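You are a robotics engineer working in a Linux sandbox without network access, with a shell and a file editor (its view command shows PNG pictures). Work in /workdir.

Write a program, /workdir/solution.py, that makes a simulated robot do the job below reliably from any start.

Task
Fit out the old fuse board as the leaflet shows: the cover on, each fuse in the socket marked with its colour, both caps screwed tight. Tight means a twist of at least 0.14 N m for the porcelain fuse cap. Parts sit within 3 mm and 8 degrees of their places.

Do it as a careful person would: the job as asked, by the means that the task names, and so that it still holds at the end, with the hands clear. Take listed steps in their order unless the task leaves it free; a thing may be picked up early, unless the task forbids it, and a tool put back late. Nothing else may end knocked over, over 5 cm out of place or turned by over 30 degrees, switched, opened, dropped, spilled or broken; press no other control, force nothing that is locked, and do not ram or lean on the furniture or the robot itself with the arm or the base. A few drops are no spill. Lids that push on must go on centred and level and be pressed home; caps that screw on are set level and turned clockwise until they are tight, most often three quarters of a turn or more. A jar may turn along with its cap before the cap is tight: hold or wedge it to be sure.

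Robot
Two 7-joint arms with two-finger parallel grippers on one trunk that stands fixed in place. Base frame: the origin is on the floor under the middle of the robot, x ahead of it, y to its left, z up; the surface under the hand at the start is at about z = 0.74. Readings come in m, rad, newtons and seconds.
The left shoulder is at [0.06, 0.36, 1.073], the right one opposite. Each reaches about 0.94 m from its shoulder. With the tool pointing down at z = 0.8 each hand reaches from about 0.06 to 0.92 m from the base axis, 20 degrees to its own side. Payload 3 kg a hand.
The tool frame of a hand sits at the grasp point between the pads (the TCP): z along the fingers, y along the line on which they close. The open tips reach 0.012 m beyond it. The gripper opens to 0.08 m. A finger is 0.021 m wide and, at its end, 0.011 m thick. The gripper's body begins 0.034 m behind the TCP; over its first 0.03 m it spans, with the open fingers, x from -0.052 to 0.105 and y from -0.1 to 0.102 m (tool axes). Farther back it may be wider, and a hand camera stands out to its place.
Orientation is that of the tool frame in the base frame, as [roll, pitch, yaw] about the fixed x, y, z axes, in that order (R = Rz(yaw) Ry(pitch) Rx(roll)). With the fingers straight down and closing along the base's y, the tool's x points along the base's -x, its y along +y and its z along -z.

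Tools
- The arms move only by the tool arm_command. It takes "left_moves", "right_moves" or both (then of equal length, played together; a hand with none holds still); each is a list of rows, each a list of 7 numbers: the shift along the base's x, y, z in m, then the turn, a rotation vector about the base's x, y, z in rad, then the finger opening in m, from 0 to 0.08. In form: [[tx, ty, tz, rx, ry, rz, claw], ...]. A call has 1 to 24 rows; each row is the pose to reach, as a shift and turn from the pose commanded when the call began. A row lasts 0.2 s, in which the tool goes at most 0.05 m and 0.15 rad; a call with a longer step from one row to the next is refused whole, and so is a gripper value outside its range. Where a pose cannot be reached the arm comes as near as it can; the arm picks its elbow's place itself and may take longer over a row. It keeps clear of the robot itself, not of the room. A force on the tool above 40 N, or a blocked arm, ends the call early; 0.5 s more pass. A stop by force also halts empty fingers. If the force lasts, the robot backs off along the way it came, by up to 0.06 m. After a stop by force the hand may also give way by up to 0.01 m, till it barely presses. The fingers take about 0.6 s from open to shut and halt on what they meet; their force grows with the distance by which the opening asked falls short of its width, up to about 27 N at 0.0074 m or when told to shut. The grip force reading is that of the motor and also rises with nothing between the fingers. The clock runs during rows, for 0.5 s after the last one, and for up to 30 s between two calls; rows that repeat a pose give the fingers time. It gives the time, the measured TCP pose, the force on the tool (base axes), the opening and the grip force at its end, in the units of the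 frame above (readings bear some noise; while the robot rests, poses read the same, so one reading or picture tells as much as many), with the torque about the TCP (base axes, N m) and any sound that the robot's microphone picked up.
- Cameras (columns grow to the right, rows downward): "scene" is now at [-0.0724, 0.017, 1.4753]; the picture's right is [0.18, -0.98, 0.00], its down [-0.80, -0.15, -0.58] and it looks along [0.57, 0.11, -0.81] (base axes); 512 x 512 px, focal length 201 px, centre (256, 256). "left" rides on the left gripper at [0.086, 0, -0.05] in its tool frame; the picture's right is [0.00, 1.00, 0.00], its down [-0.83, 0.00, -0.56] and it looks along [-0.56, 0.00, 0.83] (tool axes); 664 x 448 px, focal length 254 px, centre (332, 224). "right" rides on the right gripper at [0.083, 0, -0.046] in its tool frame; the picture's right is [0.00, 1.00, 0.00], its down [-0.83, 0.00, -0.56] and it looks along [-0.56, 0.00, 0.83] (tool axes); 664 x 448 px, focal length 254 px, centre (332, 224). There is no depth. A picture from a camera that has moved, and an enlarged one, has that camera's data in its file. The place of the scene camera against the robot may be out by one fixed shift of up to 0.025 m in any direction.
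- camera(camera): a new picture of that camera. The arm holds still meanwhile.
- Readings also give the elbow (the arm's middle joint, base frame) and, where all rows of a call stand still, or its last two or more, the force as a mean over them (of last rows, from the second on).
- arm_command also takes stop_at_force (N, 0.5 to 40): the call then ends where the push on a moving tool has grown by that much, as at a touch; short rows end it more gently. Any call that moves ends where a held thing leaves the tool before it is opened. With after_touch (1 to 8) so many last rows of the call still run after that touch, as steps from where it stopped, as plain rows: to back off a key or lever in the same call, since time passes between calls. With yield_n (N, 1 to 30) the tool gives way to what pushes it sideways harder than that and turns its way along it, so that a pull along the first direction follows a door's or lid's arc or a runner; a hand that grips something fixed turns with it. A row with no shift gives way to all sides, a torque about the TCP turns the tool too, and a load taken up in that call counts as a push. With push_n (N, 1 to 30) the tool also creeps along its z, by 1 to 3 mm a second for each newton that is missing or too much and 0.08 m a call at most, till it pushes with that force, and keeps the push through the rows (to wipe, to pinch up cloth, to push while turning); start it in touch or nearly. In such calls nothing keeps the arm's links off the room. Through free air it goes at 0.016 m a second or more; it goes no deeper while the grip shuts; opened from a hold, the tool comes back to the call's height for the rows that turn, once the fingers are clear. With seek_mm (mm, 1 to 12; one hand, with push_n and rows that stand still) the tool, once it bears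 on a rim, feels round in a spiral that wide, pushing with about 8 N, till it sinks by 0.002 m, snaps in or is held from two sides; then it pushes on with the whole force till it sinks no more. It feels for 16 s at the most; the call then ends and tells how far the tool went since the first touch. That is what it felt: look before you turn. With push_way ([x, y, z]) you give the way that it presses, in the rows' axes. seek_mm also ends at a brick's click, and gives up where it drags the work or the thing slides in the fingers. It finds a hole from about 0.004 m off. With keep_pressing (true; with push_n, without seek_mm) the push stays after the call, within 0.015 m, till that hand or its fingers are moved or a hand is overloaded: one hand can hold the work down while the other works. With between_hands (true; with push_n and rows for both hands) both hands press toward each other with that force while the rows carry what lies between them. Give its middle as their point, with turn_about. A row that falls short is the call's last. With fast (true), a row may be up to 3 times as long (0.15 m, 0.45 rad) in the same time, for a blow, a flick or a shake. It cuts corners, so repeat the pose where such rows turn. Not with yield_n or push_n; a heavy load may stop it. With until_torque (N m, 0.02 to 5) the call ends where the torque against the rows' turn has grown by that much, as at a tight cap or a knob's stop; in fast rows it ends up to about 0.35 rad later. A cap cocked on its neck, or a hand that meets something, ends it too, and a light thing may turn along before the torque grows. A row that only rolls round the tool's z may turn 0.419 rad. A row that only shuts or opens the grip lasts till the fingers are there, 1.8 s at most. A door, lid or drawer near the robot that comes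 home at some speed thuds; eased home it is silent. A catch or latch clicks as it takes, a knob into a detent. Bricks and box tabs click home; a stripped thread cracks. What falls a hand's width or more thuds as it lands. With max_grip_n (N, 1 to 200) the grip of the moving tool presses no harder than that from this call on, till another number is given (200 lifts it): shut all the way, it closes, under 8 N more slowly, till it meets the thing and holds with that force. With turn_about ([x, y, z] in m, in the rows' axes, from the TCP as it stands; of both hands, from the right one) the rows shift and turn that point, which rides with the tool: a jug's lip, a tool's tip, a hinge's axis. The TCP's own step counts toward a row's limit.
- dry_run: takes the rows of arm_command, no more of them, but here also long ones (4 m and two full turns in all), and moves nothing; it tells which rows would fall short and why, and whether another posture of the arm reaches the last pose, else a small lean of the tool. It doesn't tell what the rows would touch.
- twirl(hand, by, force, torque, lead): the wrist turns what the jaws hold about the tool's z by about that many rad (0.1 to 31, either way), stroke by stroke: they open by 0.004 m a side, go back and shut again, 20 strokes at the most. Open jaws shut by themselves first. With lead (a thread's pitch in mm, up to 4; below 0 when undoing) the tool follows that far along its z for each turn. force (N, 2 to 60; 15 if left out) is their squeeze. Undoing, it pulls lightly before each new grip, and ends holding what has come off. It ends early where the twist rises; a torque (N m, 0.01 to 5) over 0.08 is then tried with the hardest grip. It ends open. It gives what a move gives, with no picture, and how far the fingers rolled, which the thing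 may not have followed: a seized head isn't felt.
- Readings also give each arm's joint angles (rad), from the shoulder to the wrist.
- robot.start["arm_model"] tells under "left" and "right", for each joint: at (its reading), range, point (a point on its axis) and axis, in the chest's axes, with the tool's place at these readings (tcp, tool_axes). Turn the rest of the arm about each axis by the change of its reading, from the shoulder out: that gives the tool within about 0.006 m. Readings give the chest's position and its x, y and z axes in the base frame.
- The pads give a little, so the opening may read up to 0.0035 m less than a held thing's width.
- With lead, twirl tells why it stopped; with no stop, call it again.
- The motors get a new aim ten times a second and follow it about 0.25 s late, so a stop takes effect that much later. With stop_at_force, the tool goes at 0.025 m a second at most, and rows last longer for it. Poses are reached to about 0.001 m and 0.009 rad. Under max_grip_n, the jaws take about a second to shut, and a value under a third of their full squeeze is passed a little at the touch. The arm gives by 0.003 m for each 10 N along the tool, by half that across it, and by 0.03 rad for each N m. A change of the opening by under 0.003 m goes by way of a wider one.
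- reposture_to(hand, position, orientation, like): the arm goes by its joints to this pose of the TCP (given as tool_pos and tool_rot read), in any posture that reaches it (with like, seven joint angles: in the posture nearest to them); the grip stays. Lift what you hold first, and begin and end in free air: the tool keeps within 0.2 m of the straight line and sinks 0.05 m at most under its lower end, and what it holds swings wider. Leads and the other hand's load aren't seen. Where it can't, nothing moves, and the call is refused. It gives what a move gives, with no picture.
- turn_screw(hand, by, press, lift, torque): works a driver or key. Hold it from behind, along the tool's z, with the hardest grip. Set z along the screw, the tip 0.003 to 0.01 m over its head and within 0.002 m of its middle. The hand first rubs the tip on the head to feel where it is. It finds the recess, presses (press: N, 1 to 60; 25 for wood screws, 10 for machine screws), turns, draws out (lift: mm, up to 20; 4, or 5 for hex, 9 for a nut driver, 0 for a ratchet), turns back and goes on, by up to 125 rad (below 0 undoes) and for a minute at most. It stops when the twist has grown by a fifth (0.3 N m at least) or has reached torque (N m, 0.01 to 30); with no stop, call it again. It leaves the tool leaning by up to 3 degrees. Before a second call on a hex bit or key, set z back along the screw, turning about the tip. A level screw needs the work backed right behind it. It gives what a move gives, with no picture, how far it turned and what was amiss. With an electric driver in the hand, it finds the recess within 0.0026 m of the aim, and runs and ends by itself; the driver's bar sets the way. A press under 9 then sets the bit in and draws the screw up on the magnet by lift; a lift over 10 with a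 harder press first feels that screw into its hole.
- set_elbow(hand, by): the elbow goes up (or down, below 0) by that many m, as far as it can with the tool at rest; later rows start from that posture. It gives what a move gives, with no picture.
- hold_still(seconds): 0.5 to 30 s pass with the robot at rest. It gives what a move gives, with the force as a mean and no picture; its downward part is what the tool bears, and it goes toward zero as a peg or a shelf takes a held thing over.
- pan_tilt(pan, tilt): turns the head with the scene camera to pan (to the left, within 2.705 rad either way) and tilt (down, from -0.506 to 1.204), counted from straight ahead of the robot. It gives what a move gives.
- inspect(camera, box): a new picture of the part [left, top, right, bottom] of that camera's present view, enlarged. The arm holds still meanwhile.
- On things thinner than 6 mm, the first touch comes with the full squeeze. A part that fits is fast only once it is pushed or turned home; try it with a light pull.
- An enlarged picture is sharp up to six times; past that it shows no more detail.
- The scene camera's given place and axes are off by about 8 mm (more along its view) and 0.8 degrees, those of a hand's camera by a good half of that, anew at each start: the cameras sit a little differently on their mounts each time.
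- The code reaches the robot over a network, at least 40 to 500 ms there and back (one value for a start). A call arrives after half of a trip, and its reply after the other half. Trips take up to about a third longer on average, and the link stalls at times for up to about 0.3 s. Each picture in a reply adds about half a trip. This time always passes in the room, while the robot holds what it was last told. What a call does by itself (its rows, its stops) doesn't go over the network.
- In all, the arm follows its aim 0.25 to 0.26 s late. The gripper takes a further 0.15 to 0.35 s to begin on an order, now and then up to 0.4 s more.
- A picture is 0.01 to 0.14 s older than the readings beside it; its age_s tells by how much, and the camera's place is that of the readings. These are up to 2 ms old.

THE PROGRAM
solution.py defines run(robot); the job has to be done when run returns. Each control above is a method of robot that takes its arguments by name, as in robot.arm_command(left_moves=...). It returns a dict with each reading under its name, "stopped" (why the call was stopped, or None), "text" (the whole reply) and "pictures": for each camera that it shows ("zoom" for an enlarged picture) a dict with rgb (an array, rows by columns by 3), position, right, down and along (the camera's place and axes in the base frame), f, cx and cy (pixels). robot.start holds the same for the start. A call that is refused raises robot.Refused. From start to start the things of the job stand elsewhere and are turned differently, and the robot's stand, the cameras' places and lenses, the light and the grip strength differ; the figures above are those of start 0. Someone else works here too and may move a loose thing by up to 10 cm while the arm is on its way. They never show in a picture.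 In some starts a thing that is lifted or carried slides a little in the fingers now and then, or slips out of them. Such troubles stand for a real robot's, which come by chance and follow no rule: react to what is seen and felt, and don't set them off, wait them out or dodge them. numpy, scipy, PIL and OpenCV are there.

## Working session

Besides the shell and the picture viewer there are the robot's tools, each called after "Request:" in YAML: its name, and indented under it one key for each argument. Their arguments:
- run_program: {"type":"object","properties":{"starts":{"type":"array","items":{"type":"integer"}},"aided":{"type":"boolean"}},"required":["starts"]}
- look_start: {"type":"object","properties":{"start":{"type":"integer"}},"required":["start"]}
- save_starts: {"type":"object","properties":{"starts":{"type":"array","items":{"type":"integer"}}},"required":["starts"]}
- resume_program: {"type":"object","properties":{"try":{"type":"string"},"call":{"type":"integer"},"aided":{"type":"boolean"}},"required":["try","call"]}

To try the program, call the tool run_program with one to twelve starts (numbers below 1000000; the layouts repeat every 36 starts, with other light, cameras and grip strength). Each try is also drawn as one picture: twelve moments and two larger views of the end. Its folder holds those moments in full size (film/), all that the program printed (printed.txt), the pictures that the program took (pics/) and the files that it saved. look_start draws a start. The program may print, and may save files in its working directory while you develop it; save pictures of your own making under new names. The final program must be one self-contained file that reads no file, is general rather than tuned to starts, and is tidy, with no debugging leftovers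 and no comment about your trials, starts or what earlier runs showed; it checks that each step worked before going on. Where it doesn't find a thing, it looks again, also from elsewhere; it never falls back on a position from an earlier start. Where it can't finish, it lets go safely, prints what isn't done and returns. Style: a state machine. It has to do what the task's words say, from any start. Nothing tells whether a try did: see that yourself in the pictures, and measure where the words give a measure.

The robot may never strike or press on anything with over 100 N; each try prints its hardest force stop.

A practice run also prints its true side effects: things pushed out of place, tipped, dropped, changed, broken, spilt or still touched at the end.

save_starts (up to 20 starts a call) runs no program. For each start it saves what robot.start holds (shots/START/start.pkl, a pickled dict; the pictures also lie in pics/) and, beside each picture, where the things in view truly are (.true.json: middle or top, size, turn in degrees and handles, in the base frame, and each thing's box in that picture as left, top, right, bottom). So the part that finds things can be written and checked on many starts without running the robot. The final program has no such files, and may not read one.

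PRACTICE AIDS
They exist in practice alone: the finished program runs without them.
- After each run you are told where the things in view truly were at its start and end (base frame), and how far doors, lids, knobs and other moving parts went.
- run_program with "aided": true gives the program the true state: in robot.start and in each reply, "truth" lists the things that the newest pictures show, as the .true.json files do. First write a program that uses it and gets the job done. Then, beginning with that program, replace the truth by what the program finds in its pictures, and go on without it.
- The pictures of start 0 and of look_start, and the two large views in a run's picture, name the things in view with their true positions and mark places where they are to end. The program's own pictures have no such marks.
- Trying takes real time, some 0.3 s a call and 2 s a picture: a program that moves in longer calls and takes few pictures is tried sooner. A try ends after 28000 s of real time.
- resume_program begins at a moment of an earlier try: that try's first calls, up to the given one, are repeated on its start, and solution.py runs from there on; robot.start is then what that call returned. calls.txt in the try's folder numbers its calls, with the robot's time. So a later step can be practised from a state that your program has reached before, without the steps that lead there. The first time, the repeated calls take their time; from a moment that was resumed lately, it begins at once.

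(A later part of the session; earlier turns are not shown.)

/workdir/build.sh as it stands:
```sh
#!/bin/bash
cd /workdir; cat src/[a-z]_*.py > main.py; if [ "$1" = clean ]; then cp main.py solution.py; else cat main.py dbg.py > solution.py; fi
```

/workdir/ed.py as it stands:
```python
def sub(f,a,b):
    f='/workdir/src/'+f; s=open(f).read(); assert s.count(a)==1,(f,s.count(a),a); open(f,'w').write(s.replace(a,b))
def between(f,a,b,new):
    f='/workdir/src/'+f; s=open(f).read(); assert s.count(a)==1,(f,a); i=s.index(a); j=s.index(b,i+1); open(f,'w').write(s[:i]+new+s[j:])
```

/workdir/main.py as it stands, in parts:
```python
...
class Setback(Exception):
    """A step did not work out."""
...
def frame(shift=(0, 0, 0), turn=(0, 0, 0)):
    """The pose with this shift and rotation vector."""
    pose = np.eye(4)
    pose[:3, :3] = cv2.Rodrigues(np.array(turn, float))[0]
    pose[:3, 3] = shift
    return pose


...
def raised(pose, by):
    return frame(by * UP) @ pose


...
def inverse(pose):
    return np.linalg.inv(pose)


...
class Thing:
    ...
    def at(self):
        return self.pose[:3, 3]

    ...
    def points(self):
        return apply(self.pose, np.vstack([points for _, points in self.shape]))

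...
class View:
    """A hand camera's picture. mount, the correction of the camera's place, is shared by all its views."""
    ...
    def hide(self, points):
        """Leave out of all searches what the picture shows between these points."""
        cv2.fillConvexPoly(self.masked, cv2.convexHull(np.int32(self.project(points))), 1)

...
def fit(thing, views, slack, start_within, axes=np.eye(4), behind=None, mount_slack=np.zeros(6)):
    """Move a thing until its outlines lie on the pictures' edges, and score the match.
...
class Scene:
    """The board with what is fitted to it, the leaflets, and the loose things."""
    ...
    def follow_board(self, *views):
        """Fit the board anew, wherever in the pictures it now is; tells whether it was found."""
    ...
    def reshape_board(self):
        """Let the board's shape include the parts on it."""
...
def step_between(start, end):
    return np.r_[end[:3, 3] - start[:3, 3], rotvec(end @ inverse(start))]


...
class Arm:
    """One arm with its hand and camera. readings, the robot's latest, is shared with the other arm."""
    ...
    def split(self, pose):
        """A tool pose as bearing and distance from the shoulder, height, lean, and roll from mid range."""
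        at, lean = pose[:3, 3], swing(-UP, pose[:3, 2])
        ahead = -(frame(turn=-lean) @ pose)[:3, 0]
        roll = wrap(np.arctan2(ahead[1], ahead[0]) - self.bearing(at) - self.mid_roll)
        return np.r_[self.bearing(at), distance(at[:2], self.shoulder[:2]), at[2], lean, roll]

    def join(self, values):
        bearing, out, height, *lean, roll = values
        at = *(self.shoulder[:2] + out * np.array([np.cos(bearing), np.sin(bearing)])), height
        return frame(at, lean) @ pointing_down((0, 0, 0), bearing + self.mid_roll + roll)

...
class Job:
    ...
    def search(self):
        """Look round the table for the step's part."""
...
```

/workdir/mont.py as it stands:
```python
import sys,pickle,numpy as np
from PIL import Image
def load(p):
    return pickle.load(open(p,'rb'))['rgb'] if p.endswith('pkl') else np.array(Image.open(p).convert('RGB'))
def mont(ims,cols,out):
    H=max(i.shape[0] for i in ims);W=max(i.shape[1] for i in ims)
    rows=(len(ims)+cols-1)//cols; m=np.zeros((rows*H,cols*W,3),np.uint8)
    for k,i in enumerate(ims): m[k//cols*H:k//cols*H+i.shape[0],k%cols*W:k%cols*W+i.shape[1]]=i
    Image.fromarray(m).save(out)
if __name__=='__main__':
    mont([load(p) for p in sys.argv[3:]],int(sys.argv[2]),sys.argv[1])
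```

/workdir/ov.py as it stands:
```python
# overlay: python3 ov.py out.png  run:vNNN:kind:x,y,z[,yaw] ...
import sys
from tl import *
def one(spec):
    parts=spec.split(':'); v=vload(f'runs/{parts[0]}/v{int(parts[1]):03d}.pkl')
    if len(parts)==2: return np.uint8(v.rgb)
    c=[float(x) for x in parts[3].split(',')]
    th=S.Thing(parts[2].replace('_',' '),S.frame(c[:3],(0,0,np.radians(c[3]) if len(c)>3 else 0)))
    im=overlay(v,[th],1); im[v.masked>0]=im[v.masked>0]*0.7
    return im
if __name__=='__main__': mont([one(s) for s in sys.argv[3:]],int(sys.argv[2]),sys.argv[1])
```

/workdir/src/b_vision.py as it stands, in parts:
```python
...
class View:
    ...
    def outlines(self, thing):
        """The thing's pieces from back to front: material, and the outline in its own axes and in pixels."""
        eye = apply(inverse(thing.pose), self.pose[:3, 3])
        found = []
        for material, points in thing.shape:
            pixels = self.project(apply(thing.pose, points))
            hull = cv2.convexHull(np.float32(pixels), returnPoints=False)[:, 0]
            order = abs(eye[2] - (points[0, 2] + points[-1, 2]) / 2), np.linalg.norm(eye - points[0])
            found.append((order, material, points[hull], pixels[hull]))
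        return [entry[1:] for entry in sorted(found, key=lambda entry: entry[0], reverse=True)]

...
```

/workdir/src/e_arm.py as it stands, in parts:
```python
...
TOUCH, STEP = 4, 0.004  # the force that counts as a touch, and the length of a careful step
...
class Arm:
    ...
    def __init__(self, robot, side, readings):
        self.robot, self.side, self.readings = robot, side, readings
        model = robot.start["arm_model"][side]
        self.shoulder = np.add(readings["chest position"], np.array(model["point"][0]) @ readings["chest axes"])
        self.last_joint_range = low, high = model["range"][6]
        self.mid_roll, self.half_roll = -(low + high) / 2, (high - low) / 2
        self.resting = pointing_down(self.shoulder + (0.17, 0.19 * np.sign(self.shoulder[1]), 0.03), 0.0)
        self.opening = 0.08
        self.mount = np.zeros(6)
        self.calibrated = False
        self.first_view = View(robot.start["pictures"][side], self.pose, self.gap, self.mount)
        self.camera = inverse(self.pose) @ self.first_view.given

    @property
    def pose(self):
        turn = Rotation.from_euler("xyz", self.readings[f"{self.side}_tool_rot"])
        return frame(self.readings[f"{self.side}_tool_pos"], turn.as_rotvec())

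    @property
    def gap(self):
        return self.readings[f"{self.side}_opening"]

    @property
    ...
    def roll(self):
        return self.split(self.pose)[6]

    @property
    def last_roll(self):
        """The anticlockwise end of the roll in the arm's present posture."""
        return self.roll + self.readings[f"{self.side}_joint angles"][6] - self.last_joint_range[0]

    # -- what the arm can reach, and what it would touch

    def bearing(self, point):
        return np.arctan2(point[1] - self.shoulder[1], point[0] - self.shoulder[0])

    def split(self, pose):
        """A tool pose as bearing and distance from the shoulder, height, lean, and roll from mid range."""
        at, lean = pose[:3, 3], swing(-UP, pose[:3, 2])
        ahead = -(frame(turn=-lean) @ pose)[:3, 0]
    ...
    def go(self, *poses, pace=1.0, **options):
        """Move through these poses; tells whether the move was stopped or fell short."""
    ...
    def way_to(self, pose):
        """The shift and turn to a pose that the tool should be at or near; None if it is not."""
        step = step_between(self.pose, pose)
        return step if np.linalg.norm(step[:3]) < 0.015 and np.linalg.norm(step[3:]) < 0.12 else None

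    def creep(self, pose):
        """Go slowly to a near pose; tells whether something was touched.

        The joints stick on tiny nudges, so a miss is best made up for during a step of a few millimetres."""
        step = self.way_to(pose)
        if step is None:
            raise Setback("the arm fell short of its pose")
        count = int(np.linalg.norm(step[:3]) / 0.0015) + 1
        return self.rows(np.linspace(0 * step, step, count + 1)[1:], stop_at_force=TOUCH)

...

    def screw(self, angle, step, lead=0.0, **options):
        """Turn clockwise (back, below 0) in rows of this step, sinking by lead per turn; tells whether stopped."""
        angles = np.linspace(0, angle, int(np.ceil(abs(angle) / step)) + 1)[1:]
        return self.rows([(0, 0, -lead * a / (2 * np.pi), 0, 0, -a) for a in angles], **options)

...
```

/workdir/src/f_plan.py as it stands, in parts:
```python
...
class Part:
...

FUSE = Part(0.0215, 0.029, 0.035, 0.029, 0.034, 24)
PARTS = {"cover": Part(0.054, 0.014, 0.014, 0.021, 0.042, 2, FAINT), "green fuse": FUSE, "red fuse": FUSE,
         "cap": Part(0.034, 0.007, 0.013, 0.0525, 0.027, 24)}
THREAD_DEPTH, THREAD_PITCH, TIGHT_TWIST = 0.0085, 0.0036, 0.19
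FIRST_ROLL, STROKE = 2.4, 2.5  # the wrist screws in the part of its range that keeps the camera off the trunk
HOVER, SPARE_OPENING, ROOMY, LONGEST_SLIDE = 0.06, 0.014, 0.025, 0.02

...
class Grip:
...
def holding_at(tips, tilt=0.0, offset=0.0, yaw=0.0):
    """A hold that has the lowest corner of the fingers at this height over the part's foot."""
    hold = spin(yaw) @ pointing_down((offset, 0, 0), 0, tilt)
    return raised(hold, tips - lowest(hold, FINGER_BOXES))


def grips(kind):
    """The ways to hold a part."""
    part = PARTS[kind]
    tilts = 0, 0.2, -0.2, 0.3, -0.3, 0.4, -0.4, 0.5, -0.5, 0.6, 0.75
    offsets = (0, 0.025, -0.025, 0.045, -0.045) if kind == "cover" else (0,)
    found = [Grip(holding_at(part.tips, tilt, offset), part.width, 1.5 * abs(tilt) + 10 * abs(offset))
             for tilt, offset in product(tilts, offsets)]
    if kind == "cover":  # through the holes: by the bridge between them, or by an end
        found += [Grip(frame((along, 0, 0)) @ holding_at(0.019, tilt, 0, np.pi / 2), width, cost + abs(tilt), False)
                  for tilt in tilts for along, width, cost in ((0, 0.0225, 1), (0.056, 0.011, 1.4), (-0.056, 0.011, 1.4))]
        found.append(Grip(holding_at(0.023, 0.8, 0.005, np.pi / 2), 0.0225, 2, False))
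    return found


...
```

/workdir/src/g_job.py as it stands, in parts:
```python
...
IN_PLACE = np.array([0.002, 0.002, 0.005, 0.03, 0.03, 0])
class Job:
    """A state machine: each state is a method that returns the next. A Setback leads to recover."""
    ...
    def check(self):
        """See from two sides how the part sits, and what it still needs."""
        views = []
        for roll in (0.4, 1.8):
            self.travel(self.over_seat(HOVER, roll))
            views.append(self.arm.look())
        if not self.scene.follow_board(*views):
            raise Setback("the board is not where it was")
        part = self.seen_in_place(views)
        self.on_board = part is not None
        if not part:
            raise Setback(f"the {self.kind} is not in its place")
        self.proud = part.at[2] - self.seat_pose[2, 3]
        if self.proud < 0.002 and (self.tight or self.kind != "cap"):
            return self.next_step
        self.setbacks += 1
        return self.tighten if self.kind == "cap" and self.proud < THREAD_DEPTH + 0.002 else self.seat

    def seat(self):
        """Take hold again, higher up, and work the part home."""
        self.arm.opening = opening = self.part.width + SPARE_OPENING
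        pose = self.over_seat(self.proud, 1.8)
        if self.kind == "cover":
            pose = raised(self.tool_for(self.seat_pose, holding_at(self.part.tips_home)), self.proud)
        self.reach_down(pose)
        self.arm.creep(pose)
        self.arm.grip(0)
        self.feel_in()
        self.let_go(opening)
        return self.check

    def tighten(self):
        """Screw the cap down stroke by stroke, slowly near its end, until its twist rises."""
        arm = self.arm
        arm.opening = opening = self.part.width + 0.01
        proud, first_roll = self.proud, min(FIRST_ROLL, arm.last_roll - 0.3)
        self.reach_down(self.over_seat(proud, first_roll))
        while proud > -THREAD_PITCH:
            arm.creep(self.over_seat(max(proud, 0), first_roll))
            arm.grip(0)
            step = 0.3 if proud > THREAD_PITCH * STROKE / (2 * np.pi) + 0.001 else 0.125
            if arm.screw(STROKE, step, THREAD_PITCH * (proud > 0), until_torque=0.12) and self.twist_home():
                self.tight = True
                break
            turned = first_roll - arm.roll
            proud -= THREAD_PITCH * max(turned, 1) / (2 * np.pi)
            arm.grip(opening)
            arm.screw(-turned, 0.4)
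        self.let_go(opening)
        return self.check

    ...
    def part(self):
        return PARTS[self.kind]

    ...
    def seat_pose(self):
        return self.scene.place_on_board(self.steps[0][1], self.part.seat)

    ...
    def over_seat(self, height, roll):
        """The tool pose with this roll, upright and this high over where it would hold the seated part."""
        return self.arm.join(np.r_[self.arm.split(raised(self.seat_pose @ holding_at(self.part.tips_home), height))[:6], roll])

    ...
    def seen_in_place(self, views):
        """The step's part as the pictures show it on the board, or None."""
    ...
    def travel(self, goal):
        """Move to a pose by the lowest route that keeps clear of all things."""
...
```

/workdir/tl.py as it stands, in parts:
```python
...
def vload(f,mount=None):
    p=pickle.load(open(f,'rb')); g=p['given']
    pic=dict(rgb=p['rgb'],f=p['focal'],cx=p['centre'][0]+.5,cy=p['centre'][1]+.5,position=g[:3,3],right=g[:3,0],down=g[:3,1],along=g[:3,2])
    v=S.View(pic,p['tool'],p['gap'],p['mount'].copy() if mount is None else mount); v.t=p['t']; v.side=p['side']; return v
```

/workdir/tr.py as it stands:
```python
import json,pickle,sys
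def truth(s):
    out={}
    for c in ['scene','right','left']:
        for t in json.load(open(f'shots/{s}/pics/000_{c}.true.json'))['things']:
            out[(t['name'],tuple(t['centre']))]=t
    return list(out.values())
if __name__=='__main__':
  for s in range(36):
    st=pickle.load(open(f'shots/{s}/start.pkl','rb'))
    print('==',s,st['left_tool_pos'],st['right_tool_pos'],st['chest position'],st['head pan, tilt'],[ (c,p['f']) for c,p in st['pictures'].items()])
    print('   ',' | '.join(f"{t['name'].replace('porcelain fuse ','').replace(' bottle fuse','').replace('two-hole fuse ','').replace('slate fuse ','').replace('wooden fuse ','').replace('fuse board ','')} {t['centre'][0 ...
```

```bash
cd /workdir && cat tl.py | head -40; cat > t12.py <<'EOF'
import pickle, numpy as np, main as S
np.set_printoptions(precision=1, suppress=True, linewidth=200, floatmode='fixed', sign=' ')
out=pickle.load(open('runs/025_start34/steps.pkl','rb'))
v=pickle.load(open('runs/022_start34/v016.pkl','rb'))
bp,shape=v['board']
views=[S.View(o['pic'],o['tool'],0.0205,v['mount'].copy()) for o in out]
from scipy.spatial.transform import Rotation as R
ms=[S.inverse(o['cmd'])@w.given for o,w in zip(out,views)]
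m=S.frame(np.mean([x[:3,3] for x in ms],0),R.from_matrix([x[:3,:3] for x in ms]).mean().as_rotvec())
rows=[]
for o,w in zip(out,views):
    given=w.given.copy(); w.given=o['cmd']@m
    w.hide(S.Thing('green fuse',o['cmd']@v['in_hand']).points)
    b=S.fit(S.Thing('board',bp,shape=shape),[w],np.array([.01,.01,.01,0,0,0.02]),0.004)
    rows.append(np.r_[S.step_between(o['cmd'],o['tool'])*1000, S.step_between(o['cmd']@m,given)*1000, -(b.at-bp[:3,3])*1000])
rows=np.array(rows); rows-=rows.mean(0)
for r,o in zip(rows,out): print(r[:3],r[3:6],'| given',r[6:9],r[9:12],'| vision',r[12:], o['q'])
print(rows.std(0))
print(out[0]['truth'])
EOF
python3 t12.py
```

```text
import pickle,numpy as np,cv2,json,time
from scipy.spatial.transform import Rotation
import main as S
from tr import truth
from mont import mont
np.set_printoptions(precision=2,suppress=True,linewidth=200)
KIND={'slate fuse board':'board','two-hole fuse cover':'cover','red bottle fuse':'red fuse','green bottle fuse':'green fuse','porcelain fuse cap':'cap','wooden fuse stand':'stand'}
def toolpose(r,h): return S.frame(r[h+'_tool_pos'],Rotation.from_euler('xyz',r[h+'_tool_rot']).as_rotvec())
def startview(s,h):
    st=pickle.load(open(f'shots/{s}/start.pkl','rb'))
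    return S.View(st['pictures'][h],toolpose(st,h),st[h+'_opening'],np.zeros(6))
def pklview(f,mount):
    p=pickle.load(open(f,'rb')); r=p['reading']; h=p.get('hand','right')
    if h+'_tool_pos' in r: return S.View(p,toolpose(r,h),r[h+'_opening'],mount)
    v=S.View(p,np.eye(4),0.08,mount)
    cam=np.eye(4); cam[:3,:3]=np.array([[0,1,0],[-.8267,0,-.5625],[-.5625,0,.8267]]).T; cam[:3,3]=(0.0864,0,-0.05); v.tool=v.given@np.linalg.inv(cam); return v
def things(s):
    return [S.Thing(KIND[t['name']],S.frame((*t['centre'][:2],S.TABLE),(0,0,np.radians(t['yaw'])))) for t in truth(s) if t['name'] in KIND]
def overlay(v,ths,scale=2,crop=None,pad=25):
    im=cv2.resize(np.uint8(v.rgb),None,fx=scale,fy=scale,interpolation=cv2.INTER_CUBIC); allp=[]
    for th in ths:
        pts,n,seen,cl=v.edges(th,2); px=v.project(S.apply(th.pose,pts)); allp.append(px)
        for p,q,c in zip(px,seen,cl):
            good=c>0.5 and np.linalg.norm(p-q)<1.3
            cv2.circle(im,tuple(np.int32(((p+.5)*scale-.5)*16)),16,(0,255,255) if good else (255,0,255),-1,cv2.LINE_AA,4)
    if crop:
        a=np.vstack(allp); lo=np.maximum((a.min(0)-pad)*scale,0).astype(int); hi=((a.max(0)+pad)*scale).astype(int); im=im[lo[1]:hi[1],lo[0]:hi[0]]
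    return im
def vload(f,mount=None):
    p=pickle.load(open(f,'rb')); g=p['given']
    pic=dict(rgb=p['rgb'],f=p['focal'],cx=p['centre'][0]+.5,cy=p['centre'][1]+.5,position=g[:3,3],right=g[:3,0],down=g[:3,1],along=g[:3,2])
    v=S.View(pic,p['tool'],p['gap'],p['mount'].copy() if mount is None else mount); v.t=p['t']; v.side=p['side']; return v
[ 0.8 -0.9  0.9] [ 0.0 -0.0 -0.0] | given [ 0.7 -0.6  1.0] [-0.1 -0.0 -0.1] | vision [ 0.7 -0.8  0.9] [0.71, 0.518, -0.309, 1.881, 0.216, 0.775, -0.951]
[ 0.2  0.5  0.6] [ 0.0 -0.0 -0.0] | given [ 0.1  0.6  0.8] [-0.0 -0.0  0.2] | vision [ 0.0  0.7  0.8] [0.71, 0.525, -0.307, 1.881, 0.218, 0.768, -0.949]
[-0.1 -0.3  0.8] [ 0.0 -0.0 -0.0] | given [-0.1 -0.3  0.6] [ 0.0  0.1 -0.2] | vision [-0.1 -0.3  0.8] [0.707, 0.531, -0.304, 1.885, 0.222, 0.759, -0.953]
[ 0.6  0.2  0.3] [ 0.0 -0.0 -0.0] | given [ 0.4  0.5  0.2] [-0.0 -0.0  0.3] | vision [ 0.4  0.4  0.2] [0.705, 0.541, -0.3, 1.881, 0.223, 0.752, -0.953]
[ 0.7  0.2  0.7] [ 0.0 -0.0 -0.0] | given [ 0.6  0.1  0.7] [-0.0 -0.0 -0.1] | vision [ 0.6  0.2  0.8] [0.703, 0.546, -0.297, 1.881, 0.227, 0.747, -0.955]
[-0.3 -0.2  0.0] [ 0.0 -0.0 -0.0] | given [-0.2 -0.3  0.0] [ 0.2  0.4  0.1] | vision [-0.3 -0.2  0.1] [0.7, 0.553, -0.295, 1.885, 0.229, 0.737, -0.956]
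[ 0.2 -0.4 -0.1] [ 0.0 -0.0 -0.0] | given [ 0.4 -1.2 -0.1] [ 0.1 -0.2  0.2] | vision [ 0.3 -0.9 -0.1] [0.702, 0.548, -0.295, 1.883, 0.225, 0.744, -0.955]
[-0.2  0.2 -0.6] [ 0.0 -0.0 -0.0] | given [-0.2  0.5 -0.6] [-0.1  0.2 -0.0] | vision [-0.3  0.4 -0.5] [0.703, 0.539, -0.297, 1.885, 0.222, 0.749, -0.951]
[ 0.4  0.2  0.2] [ 0.0 -0.0 -0.0] | given [ 0.5  0.3  0.3] [-0.2  0.1 -0.2] | vision [ 0.4  0.2  0.3] [0.703, 0.532, -0.298, 1.881, 0.218, 0.759, -0.949]
[ 0.2 -0.4  0.0] [ 0.0 -0.0 -0.0] | given [ 0.2 -0.3 -0.1] [ 0.1 -0.2  0.2] | vision [ 0.2 -0.2 -0.1] [0.703, 0.525, -0.3, 1.883, 0.215, 0.764, -0.948]
[-0.6 -0.3  0.0] [ 0.0 -0.0 -0.0] | given [-0.3 -0.1 -0.3] [ 0.1  0.0  0.1] | vision [-0.4 -0.3 -0.2] [0.705, 0.517, -0.302, 1.885, 0.211, 0.771, -0.946]
[-0.2 -0.3 -0.7] [ 0.0 -0.0 -0.0] | given [-0.5 -0.3 -0.7] [ 0.0 -0.3 -0.0] | vision [-0.4 -0.3 -0.8] [0.705, 0.51, -0.302, 1.885, 0.208, 0.777, -0.944]
[-0.1  0.3 -0.4] [ 0.0 -0.0 -0.0] | given [-0.3  0.3 -0.3] [ 0.1 -0.3 -0.1] | vision [-0.2  0.3 -0.3] [0.705, 0.513, -0.302, 1.883, 0.209, 0.777, -0.942]
[-0.3  0.2 -0.5] [ 0.0 -0.0 -0.0] | given [-0.2  0.3 -0.5] [-0.0  0.0 -0.1] | vision [-0.3  0.2 -0.5] [0.705, 0.515, -0.3, 1.883, 0.209, 0.775, -0.944]
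[-0.2  0.0 -0.5] [ 0.0 -0.0 -0.0] | given [-0.2  0.3 -0.6] [ 0.3 -0.1  0.2] | vision [-0.2  0.2 -0.6] [0.703, 0.517, -0.3, 1.885, 0.209, 0.773, -0.944]
[-0.2  0.0 -0.6] [ 0.0 -0.0 -0.0] | given [-0.2  0.1 -0.6] [-0.1 -0.0 -0.1] | vision [-0.3  0.1 -0.6] [0.703, 0.518, -0.298, 1.885, 0.211, 0.771, -0.944]
[-0.2  0.2 -0.7] [ 0.0 -0.0 -0.0] | given [-0.3  0.2 -0.6] [-0.1  0.2 -0.1] | vision [-0.3  0.1 -0.6] [0.703, 0.52, -0.298, 1.885, 0.211, 0.768, -0.946]
[-0.3  0.0 -0.8] [ 0.0 -0.0 -0.0] | given [-0.3 -0.0 -0.7] [-0.2  0.1  0.0] | vision [-0.2  0.1 -0.7] [0.702, 0.522, -0.298, 1.885, 0.211, 0.766, -0.946]
[-0.2  0.1  0.3] [ 0.0 -0.0 -0.0] | given [-0.2  0.2  0.2] [-0.1  0.2  0.0] | vision [-0.2  0.2  0.2] [0.702, 0.527, -0.295, 1.885, 0.213, 0.761, -0.946]
[ 0.8  0.1  0.5] [ 0.0 -0.0 -0.0] | given [ 0.6  0.1  0.4] [-0.3  0.1 -0.1] | vision [ 0.7  0.2  0.4] [0.698, 0.536, -0.293, 1.881, 0.216, 0.756, -0.949]
[-0.0 -0.4  0.4] [ 0.0 -0.0 -0.0] | given [-0.2 -0.3  0.3] [ 0.3 -0.3 -0.1] | vision [-0.2 -0.4  0.4] [0.696, 0.541, -0.29, 1.887, 0.218, 0.745, -0.951]
[ 0.4  0.3  0.5  0.0  0.0  0.0  0.4  0.4  0.5  0.1  0.2  0.1  0.4  0.4  0.5]
[{'name': 'slate fuse board', 'centre': [0.672, -0.093, 0.771], 'size': [0.2, 0.13, 0.063], 'yaw': 40.0, 'tilt': 0, 'foot_top_z': [0.74, 0.803]}, {'name': 'two-hole fuse cover', 'centre': [0.661, -0.081, 0.779], 'size': [0.122, 0.054, 0.036], 'yaw': 40.0, 'tilt': 0, 'foot_top_z': [0.761, 0.797]}, {'name': 'red bottle fuse', 'centre': [0.363, 0.081, 0.765], 'size': [0.022, 0.022, 0.05], 'yaw': 7.0, 'tilt': 0, 'foot_top_z': [0.74, 0.79]}, {'name': 'green bottle fuse', 'centre': [0.639, -0.1, 0.869], 'size': [0.022, 0.022, 0.05], 'yaw': -177.0, 'tilt': 0, 'foot_top_z': [0.843, 0.894]}, {'name': 'porcelain fuse cap', 'centre': [0.593, -0.225, 0.756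], 'size': [0.034, 0.034, 0.033], 'yaw': 24.0, 'tilt': 0, 'foot_top_z': [0.74, 0.773]}, {'name': 'porcelain fuse cap', 'centre': [0.91, -0.151, 0.756], 'size': [0.034, 0.034, 0.033], 'yaw': 16.0, 'tilt': 0, 'foot_top_z': [0.74, 0.773]}, {'name': 'blue bottle fuse', 'centre': [0.449, 0.018, 0.771], 'size': [0.022, 0.022, 0.05], 'yaw': 135.0, 'tilt': 0, 'foot_top_z': [0.746, 0.796]}, {'name': 'wooden fuse stand', 'centre': [0.449, 0.018, 0.753], 'size': [0.144, 0.044, 0.026], 'yaw': -45.0, 'tilt': 0, 'foot_top_z': [0.74, 0.766]}, {'name': 'fuse board leaflet', 'centre': [0.879, 0.147, 0.873], 'size': [0.42, 0.193, 0.265], 'yaw': -48.0, 'tilt': 0, 'foot_top_z': [0.74, 1.005]}]
```

```bash
cd /workdir && cp main.py solution.py && cat >> solution.py <<'EOF'


def run(robot):
    np.set_printoptions(precision=1, suppress=True, linewidth=200, sign=" ", floatmode="fixed")
    readings = dict(robot.start)
    arm = Arm.__new__(Arm)
    arm.robot, arm.side, arm.readings, arm.opening = robot, "right", readings, 0.0
    top = raised(arm.pose, 0.04)
    log = open("out.txt", "w")
    def up():
        s = step_between(arm.pose, top)
        arm.rows([s * 0.5, s])
    for name, gain, dz, rows_, n, force in (("1mm open", 0, 0.001, 1, 8, 1), ("1mm full", 1, 0.001, 1, 10, 1), ("2mm/2 open", 0, 0.002, 2, 8, 1), ("2mm/1 open", 0, 0.002, 1, 8, 1), ("4mm/4 open", 0, 0.004, 4, 8, 1),
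                                     ("4mm/8 open", 0, 0.004, 8, 8, 1), ("nudges", 1, 0, 1, 8, 1), ("nudges noforce", 1, 0, 1, 8, 0), ("0.5 open", 0, 0.0005, 1, 10, 1), ("still", 0, 0, 1, 4, 1)):
        up()
        print(name, step_between(top, arm.pose)[:3] * 1000, file=log)
        for k in range(n):
            miss = step_between(arm.pose, raised(top, -dz * k)) * (1, 1, dz == 0, 0, 0, 0)
            step = gain * miss + (0, 0, -dz, 0, 0, 0)
            rows = list(np.linspace(0 * step, step, rows_ + 1)[1:])
            arm.rows(rows, **(dict(stop_at_force=4) if force else {}))
            print("  ", step_between(raised(top, -dz * (k + 1)), arm.pose)[:3] * 1000, end="", file=log)
        print(file=log)
    log.close()
EOF
```

```text
(no output)
```

Request:
resume_program:
  try: "022_start34"
  call: 57
  aided: true

```text
start 34: the program ran to its end; ended at 182 s after 90 calls; force stops 0; side effects: fuse green is still touched; picture: runs/026_start34/film.png
truly, at the start (base frame, m): slate fuse board middle [0.672, -0.093, 0.771], turned 40.0 degrees; two-hole fuse cover middle [0.817, -0.286, 0.758], turned 55.0 degrees; red bottle fuse middle [0.363, 0.081, 0.765], turned 7.0 degrees; green bottle fuse middle [0.556, 0.003, 0.765], turned -68.0 degrees; porcelain fuse cap middle [0.593, -0.225, 0.756], turned 24.0 degrees; porcelain fuse cap middle [0.91, -0.151, 0.756], turned 16.0 degrees; blue bottle fuse middle [0.449, 0.018, 0.771], turned 135.0 degrees; wooden fuse stand middle [0.449, 0.018, 0.753], turned -45.0 degrees; fuse board leaflet middle [0.879, 0.147, 0.873], turned -48.0 degrees
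truly, at the end (base frame, m): slate fuse board middle [0.672, -0.093, 0.771], turned 40.0 degrees; two-hole fuse cover middle [0.661, -0.081, 0.779], turned 40.0 degrees; red bottle fuse middle [0.363, 0.081, 0.765], turned 7.0 degrees; green bottle fuse middle [0.638, -0.099, 0.89], turned -177.0 degrees; porcelain fuse cap middle [0.593, -0.225, 0.756], turned 24.0 degrees; porcelain fuse cap middle [0.91, -0.151, 0.756], turned 16.0 degrees; blue bottle fuse middle [0.449, 0.018, 0.771], turned 135.0 degrees; wooden fuse stand middle [0.449, 0.018, 0.753], turned -45.0 degrees; fuse board leaflet middle [0.879, 0.147, 0.873], turned -48.0 degrees
```

```bash
cd /workdir && cat runs/026_start34/out.txt
```

```text
1mm open [-0.7 -0.8  0.0]
   [-0.5 -0.9  1.3]   [-0.1  0.3  0.6]   [-0.3  0.2  0.5]   [-0.3  0.3  1.5]   [-0.5 -0.9  0.3]   [-0.4 -0.7  0.4]   [ 0.6 -1.0  0.4]   [ 0.6  0.0  0.0]
1mm full [ 0.8  0.2  0.6]
   [-0.3 -1.0  0.2]   [-1.4  0.5  0.1]   [ 0.6  0.2 -0.3]   [-0.5  0.1 -0.4]   [-0.5  0.8 -0.2]   [ 0.7 -0.5 -1.3]   [-0.4  0.0  0.0]   [-0.4 -0.3 -0.3]   [ 0.7  0.5 -0.4]   [ 0.7 -0.6 -0.5]
2mm/2 open [ 0.1  0.6 -0.3]
   [-0.5  0.6  0.4]   [-0.7 -0.5  0.8]   [-0.6 -0.6  0.6]   [-0.5 -0.6  1.4]   [-0.7 -0.5  1.0]   [-0.4 -0.4  0.3]   [-0.5 -0.3  0.1]   [-0.8  0.4  0.5]
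2mm/1 open [-0.9  0.2 -0.2]
   [ 0.1  0.0 -0.4]   [ 0.2 -0.1  0.6]   [ 0.0 -0.9 -0.3]   [ 0.2 -0.4 -0.2]   [-0.3 -0.5 -0.4]   [-0.1 -1.4 -0.3]   [ 0.8 -0.4 -0.3]   [-0.2 -0.1 -0.7]
4mm/4 open [-0.9 -0.6 -1.3]
   [-0.5 -0.2  0.4]   [ 0.2  0.0  0.9]   [ 1.0  0.6  2.1]   [ 0.8  0.0  0.2]   [ 0.2  0.3  1.0]   [ 1.1 -0.3  0.1]   [-0.2 -1.0 -0.9]   [ 0.7 -0.6  0.7]
4mm/8 open [ 0.8  0.6 -1.4]
   [-0.5 -0.1  0.0]   [-0.5  0.0 -0.9]   [-0.2  0.4  0.5]   [-0.3 -0.1 -0.3]   [ 0.0  0.1  0.6]   [ 0.1  0.1 -0.1]   [-0.1  0.1 -0.2]   [-0.3  0.4  0.3]
nudges [ 1.1 -0.7  0.3]
   [ 0.4  0.4  0.2]   [-0.7 -0.4  0.3]   [-0.4  1.4 -0.1]   [-0.4  0.2  0.0]   [ 0.3 -0.8 -0.2]   [-0.5  0.1 -0.2]   [-0.5  0.1 -0.2]   [ 0.3  0.1  0.7]
nudges noforce [ 0.1 -1.0 -0.6]
   [ 0.4  0.0 -0.8]   [ 0.4  0.1  0.1]   [-0.3  0.3  1.1]   [ 0.4  0.0 -0.1]   [ 0.4  0.0 -0.1]   [-0.5  0.3  0.0]   [-0.5  0.2 -0.1]   [ 0.5 -0.2 -0.1]
0.5 open [ 0.5 -0.1  0.0]
   [ 0.5 -0.2  0.4]   [ 0.3 -0.1 -0.4]   [-0.7  0.2 -0.9]   [-0.2  0.1 -1.3]   [-0.2  0.1 -0.7]   [-0.2  0.1 -0.3]   [-0.2  0.1 -0.9]   [-0.2  0.1 -0.3]   [-0.2  0.1  0.2]   [-0.5  0.3 -0.9]
still [-0.3  0.1 -1.4]
   [-0.3  0.1 -1.5]   [-0.3  0.1 -1.4]   [-0.3  0.1 -1.4]   [-0.3  0.1 -1.4]
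```

```bash
cd /workdir && cat > slides.py <<'EOF'
import glob,re,sys,numpy as np
for f in sorted(glob.glob('runs/*/log.txt')):
    if len(sys.argv)>1 and f[5:8]<sys.argv[1]: continue
    L=open(f).read().split('\n'); out=[]; i=0
    while i<len(L):
        if 'fit[measure_hold]' in L[i]:
            g=[]
            while 'fit[measure_hold]' in L[i]:
                m=re.search(r'\] (.*) score ([\d.]+) at \[(.*?)\] moved \[(.*?)\] tilt ([\d.]+)',L[i]); g.append((float(m[2]),np.array(eval(m[3])),np.array([float(x) for x in m[4].split()]),m[1],float(m[5]))); i+=1
            start=g[0][1]*1000-g[0][2]; b=max(g,key=lambda e:e[0]); d=b[1]*1000-start
            out.append('%s %.1f/%.1f/%.0f(%.2f)'%(b[3][:3],d[2],np.hypot(*d[:2]),b[4],b[0]))
        elif 'left the tool' in L[i]: out.append('DROP'); i+=1
        else: i+=1
    if out: print(f[5:-8],'  '.join(out))
EOF
python3 slides.py 010
```

```text
017_start1 cov -0.5/0.7/0(0.69)  gre -1.1/0.5/1(0.78)  red -0.1/0.8/1(0.91)  cap -0.3/0.6/1(0.71)  cap 0.1/1.1/1(0.87)
017_start17 cov -0.3/1.0/0(0.64)  gre 0.9/1.2/0(0.90)  red -0.5/0.7/1(0.85)  cap -0.3/2.0/2(0.77)  cap -0.1/2.5/2(0.73)
017_start8 cov -3.2/0.6/0(0.67)  gre 0.1/0.3/1(0.86)  red -0.1/1.4/0(0.86)  cap -5.4/0.1/1(0.84)
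018_start10 cov -4.5/1.7/2(0.27)  gre 0.9/2.7/0(0.97)  red -9.4/3.6/2(0.44)  cap 0.5/3.3/1(0.54)  cap -7.2/0.5/1(0.14)  cap -8.3/4.6/2(0.18)  cap -8.3/3.5/2(0.18)  cap -7.2/2.8/2(0.18)  cap -3.3/0.7/0(0.15)  cap -2.6/0.8/4(0.16)  cap -1.9/1.8/3(0.15)  cap -10.6/1.8/1(0.18)
018_start2 cov -0.5/1.0/1(0.63)  gre 0.5/0.7/1(0.86)  red 0.4/0.9/1(0.84)  cap -2.4/1.5/3(0.44)  cap 0.3/0.1/1(0.43)
018_start8 cov -6.2/0.6/1(0.65)  gre 0.3/0.6/0(0.90)  red -0.3/1.9/1(0.89)
020_start0 cov -1.5/0.6/0(0.56)  gre 0.0/1.6/1(0.81)  red -0.8/0.2/0(0.86)  cap 0.2/0.3/0(0.92)  cap -0.2/0.6/4(0.80)
020_start10 cov -0.6/0.4/0(0.63)  gre -0.7/0.4/1(0.96)
020_start17 cov -1.1/0.9/0(0.68)  cov -0.2/0.7/0(0.61)  gre -0.9/1.7/1(0.91)  red -0.7/1.0/0(0.88)
020_start2 cov -5.2/1.6/0(0.71)  gre -2.7/0.7/0(0.87)  red -0.2/0.7/0(0.83)  cap -1.2/0.2/0(0.86)  cap -16.4/1.5/2(0.33)  cap -17.1/1.0/5(0.60)
020_start5 cov -3.8/1.1/4(0.67)  gre -0.1/0.7/0(0.75)
020_start8 cov -0.1/0.5/0(0.64)  gre -0.1/1.1/1(0.94)  red -0.7/0.4/0(0.87)  cap 0.6/0.4/1(0.86)  cap 0.1/0.4/1(0.67)
020_start9 cov -0.8/0.3/0(0.95)  cov -0.1/1.4/0(0.59)  gre -0.2/0.2/0(0.73)  red -0.1/0.5/1(0.80)  cap -0.3/0.3/3(0.43)  cap 0.3/0.9/0(0.86)
022_start0 cov -0.5/0.5/0(0.59)  gre -0.3/2.0/1(0.81)  red -0.9/1.1/1(0.77)  cap -0.2/1.3/1(0.84)  cap -0.7/0.4/1(0.75)
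022_start10 DROP  cov -4.6/1.2/0(0.61)  gre -1.7/1.3/1(0.98)  red 0.1/0.9/3(0.60)  cap 0.5/0.3/0(0.77)  cap 0.6/0.9/0(0.83)
022_start15 cov -1.4/1.1/1(0.88)  gre -4.6/0.9/0(0.60)  red -0.4/1.2/0(0.77)  cap -0.1/0.4/0(0.86)  cap 0.4/0.4/1(0.80)
022_start16 cov -6.2/0.7/0(0.70)  gre -0.5/1.4/1(0.89)  red 0.5/1.1/1(0.90)  cap -2.5/1.3/0(0.85)  cap -0.8/1.0/0(0.92)
022_start17 cov -1.0/0.3/0(0.71)  cov -1.1/1.0/0(0.59)  gre -1.0/1.9/1(0.92)  red -0.7/0.6/1(0.86)  cap 0.4/0.1/0(0.81)  cap 0.1/0.5/0(0.72)
022_start18 cov 0.2/1.3/0(0.97)  cov 0.3/1.5/0(0.68)  gre -0.6/0.5/1(0.92)  red -0.1/1.1/1(0.81)  cap -0.5/0.9/0(0.80)  cap 0.1/0.4/0(0.84)
022_start20 cov -0.5/2.1/2(0.22)  cov -3.6/0.6/0(0.69)  gre -2.6/2.0/0(0.69)  red -0.5/0.9/1(0.78)  cap 0.6/0.5/0(0.84)
022_start34 cov -0.9/0.8/0(0.58)  gre -0.3/0.8/0(0.68)
022_start5 cov -14.9/1.9/14(0.87)  gre -0.2/0.6/0(0.75)  red -0.5/0.3/1(0.77)  cap 0.1/0.4/0(0.86)  cap -0.1/0.6/0(0.61)
022_start7 cov -5.5/1.2/1(0.73)  gre -3.7/1.0/0(0.95)  red -16.3/0.5/0(0.89)  cap 2.0/3.6/11(0.57)  cap 0.0/0.7/0(0.83)
```

```bash
cd /workdir && cat ed.py && cat > e4.py <<'EOF'
from ed import *
# left arm mirrored
sub('src/e_arm.py', '''        self.last_joint_range = low, high = model["range"][6]
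        self.mid_roll, self.half_roll = -(low + high) / 2, (high - low) / 2
''', '''        self.mirror = np.sign(np.dot(model["axis"][6], model["tool_axes"][2]))  # the arms are mirror images
        low, high = model["range"][6]
        self.mid_roll, self.half_roll = -self.mirror * (low + high) / 2, (high - low) / 2
''')
between('src/e_arm.py', '''    @property
    def last_roll''', '''    # -- what the arm can reach''', '')
between('src/e_arm.py', '    def creep(self', '    def screw(', '''    def creep(self, pose, share=1.0, down=0.0):
        """Go slowly this share of the way to a near pose, and down; tells whether something was touched."""
        step = self.way_to(pose)
        if step is None:
            raise Setback("the arm fell short of its pose")
        step = share * step - (0, 0, down, 0, 0, 0)
        count = int(np.linalg.norm(step[:3]) / 0.0015) + 1
        return self.rows(np.linspace(0 * step, step, count + 1)[1:], stop_at_force=TOUCH)

    def sink(self, pose, height):
        """Come down on a pose from this height over it, until a touch. Poses scatter, so misses count by half."""
        heights, step = np.linspace(height, 0, int(height / (2 * STEP)) + 1, endpoint=False, retstep=True)
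        if not self.go(raised(pose, height), stop_at_force=TOUCH):
            any(self.creep(raised(pose, left), 0.5, -step) for left in heights)

''')
sub('src/b_vision.py', '''        for material, points in thing.shape:
            pixels''', '''        for material, points in thing.shape:
            if eye[2] < points[0, 2] == points[-1, 2]:  # a mark on a top face, seen from below
                continue
            pixels''')
sub('src/g_job.py', 'self.travel(self.over_seat(HOVER, roll))', 'self.travel(self.over_seat(HOVER, self.arm.mirror * roll))')
sub('src/g_job.py', 'pose = self.over_seat(self.proud, 1.8)', 'pose = self.over_seat(self.proud, self.arm.mirror * (0.25, 1.8)[self.setbacks % 2])')
sub('src/g_job.py', 'proud, first_roll = self.proud, min(FIRST_ROLL, arm.last_roll - 0.3)', 'proud, first_roll = self.proud, arm.mirror * MID_STROKE + STROKE / 2')
sub('src/f_plan.py', 'FIRST_ROLL, STROKE = 2.4, 2.5 ', 'MID_STROKE, STROKE = 1.15, 2.5 ')
sub('src/f_plan.py', 'FUSE = Part(0.0215, 0.029,', 'FUSE = Part(0.0215, 0.024,')
sub('src/f_plan.py', 'Part(0.054, 0.014, 0.014,', 'Part(0.054, 0.007, 0.014,')
sub('src/f_plan.py', '0.06, 0.014, 0.025, 0.02', '0.06, 0.014, 0.025, 0.025')
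sub('src/f_plan.py', '''    found = [Grip(holding_at(part.tips, tilt, offset), part.width, 1.5 * abs(tilt) + 10 * abs(offset))
''', '''    room = 0.015 * (kind == "cover")  # a tilted palm must stay over its long top
    found = [Grip(holding_at(part.tips + room * abs(tilt), tilt, offset), part.width, 1.5 * abs(tilt) + 10 * abs(offset))
''')
EOF
python3 e4.py && ./build.sh && cat > t13.py <<'EOF'
# seen_in_place statistics: present vs absent
import sys,re,glob
from tl import *
def pairs(run):
    L=open(run+'/log.txt').read().split('\n')
    for i,l in enumerate(L):
        m=re.match(r"[\d.]+ CHECK \[\('(.*)', (.*)\)\]",l)
        if m:
            vs=[x.split()[0] for x in L[i+1:i+9] if x.strip().startswith('v0')][:2]
            if len(vs)==2: yield m[1],eval(m[2]),vs
for run in sorted(glob.glob(sys.argv[1])):
    lab=eval(re.search(r"leaflets:.*(\('\w+', '\w+'\))",open(run+'/log.txt').read())[1]); seen=set()
    out=[]
    for kind,label,vs in pairs(run):
        if (kind,label) in seen or kind=='cap' : continue
        seen.add((kind,label))
        views=[vload(f'{run}/{v}.pkl') for v in vs]; p=pickle.load(open(f'{run}/{vs[0]}.pkl','rb'))
        sc=S.Scene(S.Thing('board',p['board'][0],shape=p['board'][1])); sc.labels=lab; sc.follow_board(*views)
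        j=S.Job.__new__(S.Job); j.scene=sc
        def score(k,l):
            j.steps=[(k,l)]; r=[]
            for tilt in (0.03,0.12):
                S.IN_PLACE[3:5]=tilt; S.FAINT=0; b=j.seen_in_place(views); r.append('%.2f'%(b.score if b else 0)+('' if not b or k!=kind else '@%.1f'%((b.at[2]-j.seat_pose[2,3])*1000)))
            return '/'.join(r)
        if kind=='cover':
            sc.fitted[None]='cover'; sc.reshape_board(); out.append('empty '+score('green fuse','green')+' '+score('red fuse','red'))
        else:
            out.append(kind[:3]+' '+score(kind,label)); sc.fitted[label]=kind; sc.reshape_board(); out.append('nocap '+score('cap',label))
    print(run[5:],' | '.join(out))
EOF
python3 t13.py 'runs/022*'; python3 t13.py 'runs/020*5'
```

```text
def sub(f,a,b):
    f='/workdir/src/'+f; s=open(f).read(); assert s.count(a)==1,(f,s.count(a),a); open(f,'w').write(s.replace(a,b))
def between(f,a,b,new):
    f='/workdir/src/'+f; s=open(f).read(); assert s.count(a)==1,(f,a); i=s.index(a); j=s.index(b,i+1); open(f,'w').write(s[:i]+new+s[j:])Traceback (most recent call last):
  File "/workdir/e4.py", line 3, in <module>
    sub('src/e_arm.py', '''        self.last_joint_range = low, high = model["range"][6]
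    ~~~^^^^^^^^^^^^^^^^^^^^^^^^^^^^^^^^^^^^^^^^^^^^^^^^^^^^^^^^^^^^^^^^^^^^^^^^^^^^^^^^^
            self.mid_roll, self.half_roll = -(low + high) / 2, (high - low) / 2
            ^^^^^^^^^^^^^^^^^^^^^^^^^^^^^^^^^^^^^^^^^^^^^^^^^^^^^^^^^^^^^^^^^^^
    ...<2 lines>...
            self.mid_roll, self.half_roll = -self.mirror * (low + high) / 2, (high - low) / 2
            ^^^^^^^^^^^^^^^^^^^^^^^^^^^^^^^^^^^^^^^^^^^^^^^^^^^^^^^^^^^^^^^^^^^^^^^^^^^^^^^^^
    ''')
    ^^^^
  File "/workdir/ed.py", line 2, in sub
    f='/workdir/src/'+f; s=open(f).read(); assert s.count(a)==1,(f,s.count(a),a); open(f,'w').write(s.replace(a,b))
                           ~~~~^^^
FileNotFoundError: [Errno 2] No such file or directory: '/workdir/src/src/e_arm.py'
python3.13: can't open file '/workdir/t13.py': [Errno 2] No such file or directory
python3.13: can't open file '/workdir/t13.py': [Errno 2] No such file or directory
```

```bash
cd /workdir && sed -i "s#'src/#'#g" e4.py && python3 e4.py && ./build.sh; cat > t13.py <<'EOF'
# seen_in_place statistics: present vs absent
import sys,re,glob
from tl import *
def pairs(run):
    L=open(run+'/log.txt').read().split('\n')
    for i,l in enumerate(L):
        m=re.match(r"[\d.]+ CHECK \[\('(.*)', (.*)\)\]",l)
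        if m:
            vs=[x.split()[0] for x in L[i+1:i+9] if x.strip().startswith('v0')][:2]
            if len(vs)==2: yield m[1],eval(m[2]),vs
for run in sorted(glob.glob(sys.argv[1])):
    lab=eval(re.search(r"leaflets:.*(\('\w+', '\w+'\))",open(run+'/log.txt').read())[1]); seen=set()
    out=[]
    for kind,label,vs in pairs(run):
        if (kind,label) in seen or kind=='cap' : continue
        seen.add((kind,label))
        views=[vload(f'{run}/{v}.pkl') for v in vs]; p=pickle.load(open(f'{run}/{vs[0]}.pkl','rb'))
        sc=S.Scene(S.Thing('board',p['board'][0],shape=p['board'][1])); sc.labels=lab; sc.follow_board(*views)
        j=S.Job.__new__(S.Job); j.scene=sc
        def score(k,l):
            j.steps=[(k,l)]; r=[]
            for tilt in (0.03,0.12):
                S.IN_PLACE[3:5]=tilt; S.FAINT=0; b=j.seen_in_place(views); r.append('%.2f'%(b.score if b else 0)+('' if not b or k!=kind else '@%.1f'%((b.at[2]-j.seat_pose[2,3])*1000)))
            return '/'.join(r)
        if kind=='cover':
            sc.fitted[None]='cover'; sc.reshape_board(); out.append('empty '+score('green fuse','green')+' '+score('red fuse','red'))
        else:
            out.append(kind[:3]+' '+score(kind,label)); sc.fitted[label]=kind; sc.reshape_board(); out.append('nocap '+score('cap',label))
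    print(run[5:],' | '.join(out))
EOF
python3 t13.py 'runs/022*'; cat > t14.py <<'EOF'
from tl import *
for r,n,c in (('022_start15',9,(0.91,-0.115,49)),('022_start5',9,(0.915,-0.282,40)),('022_start5',12,(0.915,-0.282,40)),('022_start20',11,(0.932,-0.1957,134)),('022_start20',14,(0.932,-0.1957,134)),('022_start20',20,(0.8197,-0.299,134)),('022_start10',14,(0.2796,-0.6482,-117))):
    v=vload(f'runs/{r}/v{n:03d}.pkl'); th=S.fit(S.Thing('cover',S.frame((*c[:2],0.74),(0,0,np.radians(c[2])))),[v],S.FLAT,0.003); print(r,n,th.score,th.at*1000)
EOF
python3 t14.py
```

```text
022_start0 empty 0.33/0.34 0.20/0.23 | gre 0.96@-1.1/0.98@-1.1 | nocap 0.33/0.31 | red 0.98@-0.9/0.96@-1.0 | nocap 0.16/0.20
022_start10 empty 0.17/0.23 0.27/0.28 | gre 0.99@-0.2/1.00@-0.1 | nocap 0.21/0.25 | red 1.00@-0.4/1.00@-0.4 | nocap 0.31/0.30
022_start15 empty 0.28/0.29 0.20/0.37 | gre 0.95@0.0/0.94@0.1 | nocap 0.34/0.33 | red 0.98@-0.1/0.98@-0.1 | nocap 0.17/0.17
022_start16 empty 0.14/0.18 0.21/0.21 | gre 0.98@-0.2/0.98@-0.3 | nocap 0.20/0.25 | red 0.97@-0.3/0.97@-0.3 | nocap 0.36/0.33
022_start17 empty 0.27/0.28 0.28/0.26 | gre 0.97@-1.2/0.98@-1.1 | nocap 0.17/0.21 | red 0.99@-1.4/1.00@-1.4 | nocap 0.18/0.19
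022_start18 empty 0.19/0.19 0.25/0.27 | gre 0.95@-0.4/0.96@-0.3 | nocap 0.30/0.32 | red 0.98@-0.6/0.98@-0.6 | nocap 0.24/0.27
022_start20 empty 0.29/0.29 0.20/0.21 | gre 0.93@-0.9/0.92@-0.9 | nocap 0.26/0.27 | red 0.97@-0.9/0.97@-0.9 | nocap 0.21/0.24
022_start34 empty 0.28/0.23 0.27/0.27 | gre 0.33@3.9/0.89@4.0 | nocap 0.45/0.46
022_start5 empty 0.22/0.25 0.16/0.18 | gre 0.99@-0.1/0.99@-0.1 | nocap 0.19/0.20 | red 0.97@0.2/0.96@0.2 | nocap 0.30/0.30
022_start7 empty 0.19/0.22 0.21/0.23 | gre 0.94@-0.2/0.94@-0.1 | nocap 0.14/0.18 | red 0.96@-0.3/0.97@-0.3 | nocap 0.29/0.30
022_start15 9 0.6075949367088608 [ 909.93 -114.04  740.  ]
022_start5 9 0.15877904378699506 [ 914.37 -282.49  740.  ]
022_start5 12 0.16922647075147104 [ 914.89 -283.03  740.  ]
022_start20 11 0.23477976536658263 [ 925.26 -187.44  740.  ]
022_start20 14 0.26720991781554665 [ 927.22 -189.19  740.  ]
022_start20 20 0.32711649948841237 [ 819.72 -298.98  740.  ]
022_start10 14 0.38201367899549243 [ 279.47 -648.16  740.  ]
```

```bash
cd /workdir && python3 ov.py /tmp/a.png 2 022_start5:9:cover:0.9144,-0.2825,0.74,40 022_start20:11:cover:0.932,-0.1957,0.74,134 022_start20:20:cover:0.8197,-0.299,0.74,134 022_start10:14:cover:0.2796,-0.6482,0.74,-117; grep -n -E "^[0-9]|!!|plan|loose" runs/022_start20/log.txt | head -20 | cut -c1-250
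```

```text
1:0.0 FIND_BOARD [('cover', None)]
3:3.7 SURVEY [('cover', None)]
21:   loose: [('stand', [0.414, 0.121], 0.96), ('cap', [0.509, 0.069], 0.95), ('red fuse', [0.404, 0.036], 0.88), ('cover', [0.901, -0.114], 0.84), ('cap', [0.725, 0.114], 0.76), ('green fuse', [0.517, 0.321], 0.62), ('cap', [0.943, -0.392], 0.61), (
24:24.1 CHOOSE [('cover', None)]
25:   plan: cost 2.03 right pick [ 0.343  0.852  0.775  0.351 -0.356  0.    -0.351] gripcost 1.90 spot [ 0.82 -0.3   0.74]
26:24.1 APPROACH [('cover', None)]
30:  !! Setback('the cover is not where it was seen')
31:27.6 RECOVER [('cover', None)]
38:   loose: [('stand', [0.414, 0.121], 0.96), ('cap', [0.509, 0.07], 0.92), ('cover', [0.932, -0.195], 0.89), ('red fuse', [0.404, 0.036], 0.88), ('cap', [0.726, 0.115], 0.81), ('green fuse', [0.517, 0.321], 0.62), ('cap', [0.943, -0.392], 0.61), ('
39:35.1 CHOOSE [('cover', None)]
40:   plan: cost 2.33 right pick [ 0.245  0.863  0.775  0.314 -0.389  0.    -0.35 ] gripcost 1.90 spot [ 0.82 -0.3   0.74]
41:35.1 APPROACH [('cover', None)]
54:   loose: [('stand', [0.414, 0.121], 0.96), ('cap', [0.509, 0.07], 0.92), ('red fuse', [0.404, 0.036], 0.88), ('cap', [0.726, 0.115], 0.81), ('cover', [0.932, -0.195], 0.6), ('green fuse', [0.517, 0.321], 0.62), ('cap', [0.943, -0.392], 0.61), ('c
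55:39.1 GRASP [('cover', None)]
60:  !! Setback('the cover is not between the fingers')
61:44.0 RECOVER [('cover', None)]
68:   loose: [('stand', [0.414, 0.121], 0.96), ('cap', [0.509, 0.07], 0.92), ('red fuse', [0.404, 0.036], 0.88), ('cover', [0.932, -0.195], 0.87), ('cap', [0.726, 0.114], 0.81), ('green fuse', [0.517, 0.321], 0.62), ('cap', [0.943, -0.392], 0.61), ('
69:51.5 CHOOSE [('cover', None)]
70:   plan: cost 2.53 right pick [ 0.244  0.863  0.775  0.315 -0.388  0.    -0.347] gripcost 2.10 spot [ 0.82 -0.3   0.74]
71:51.5 APPROACH [('cover', None)]
```

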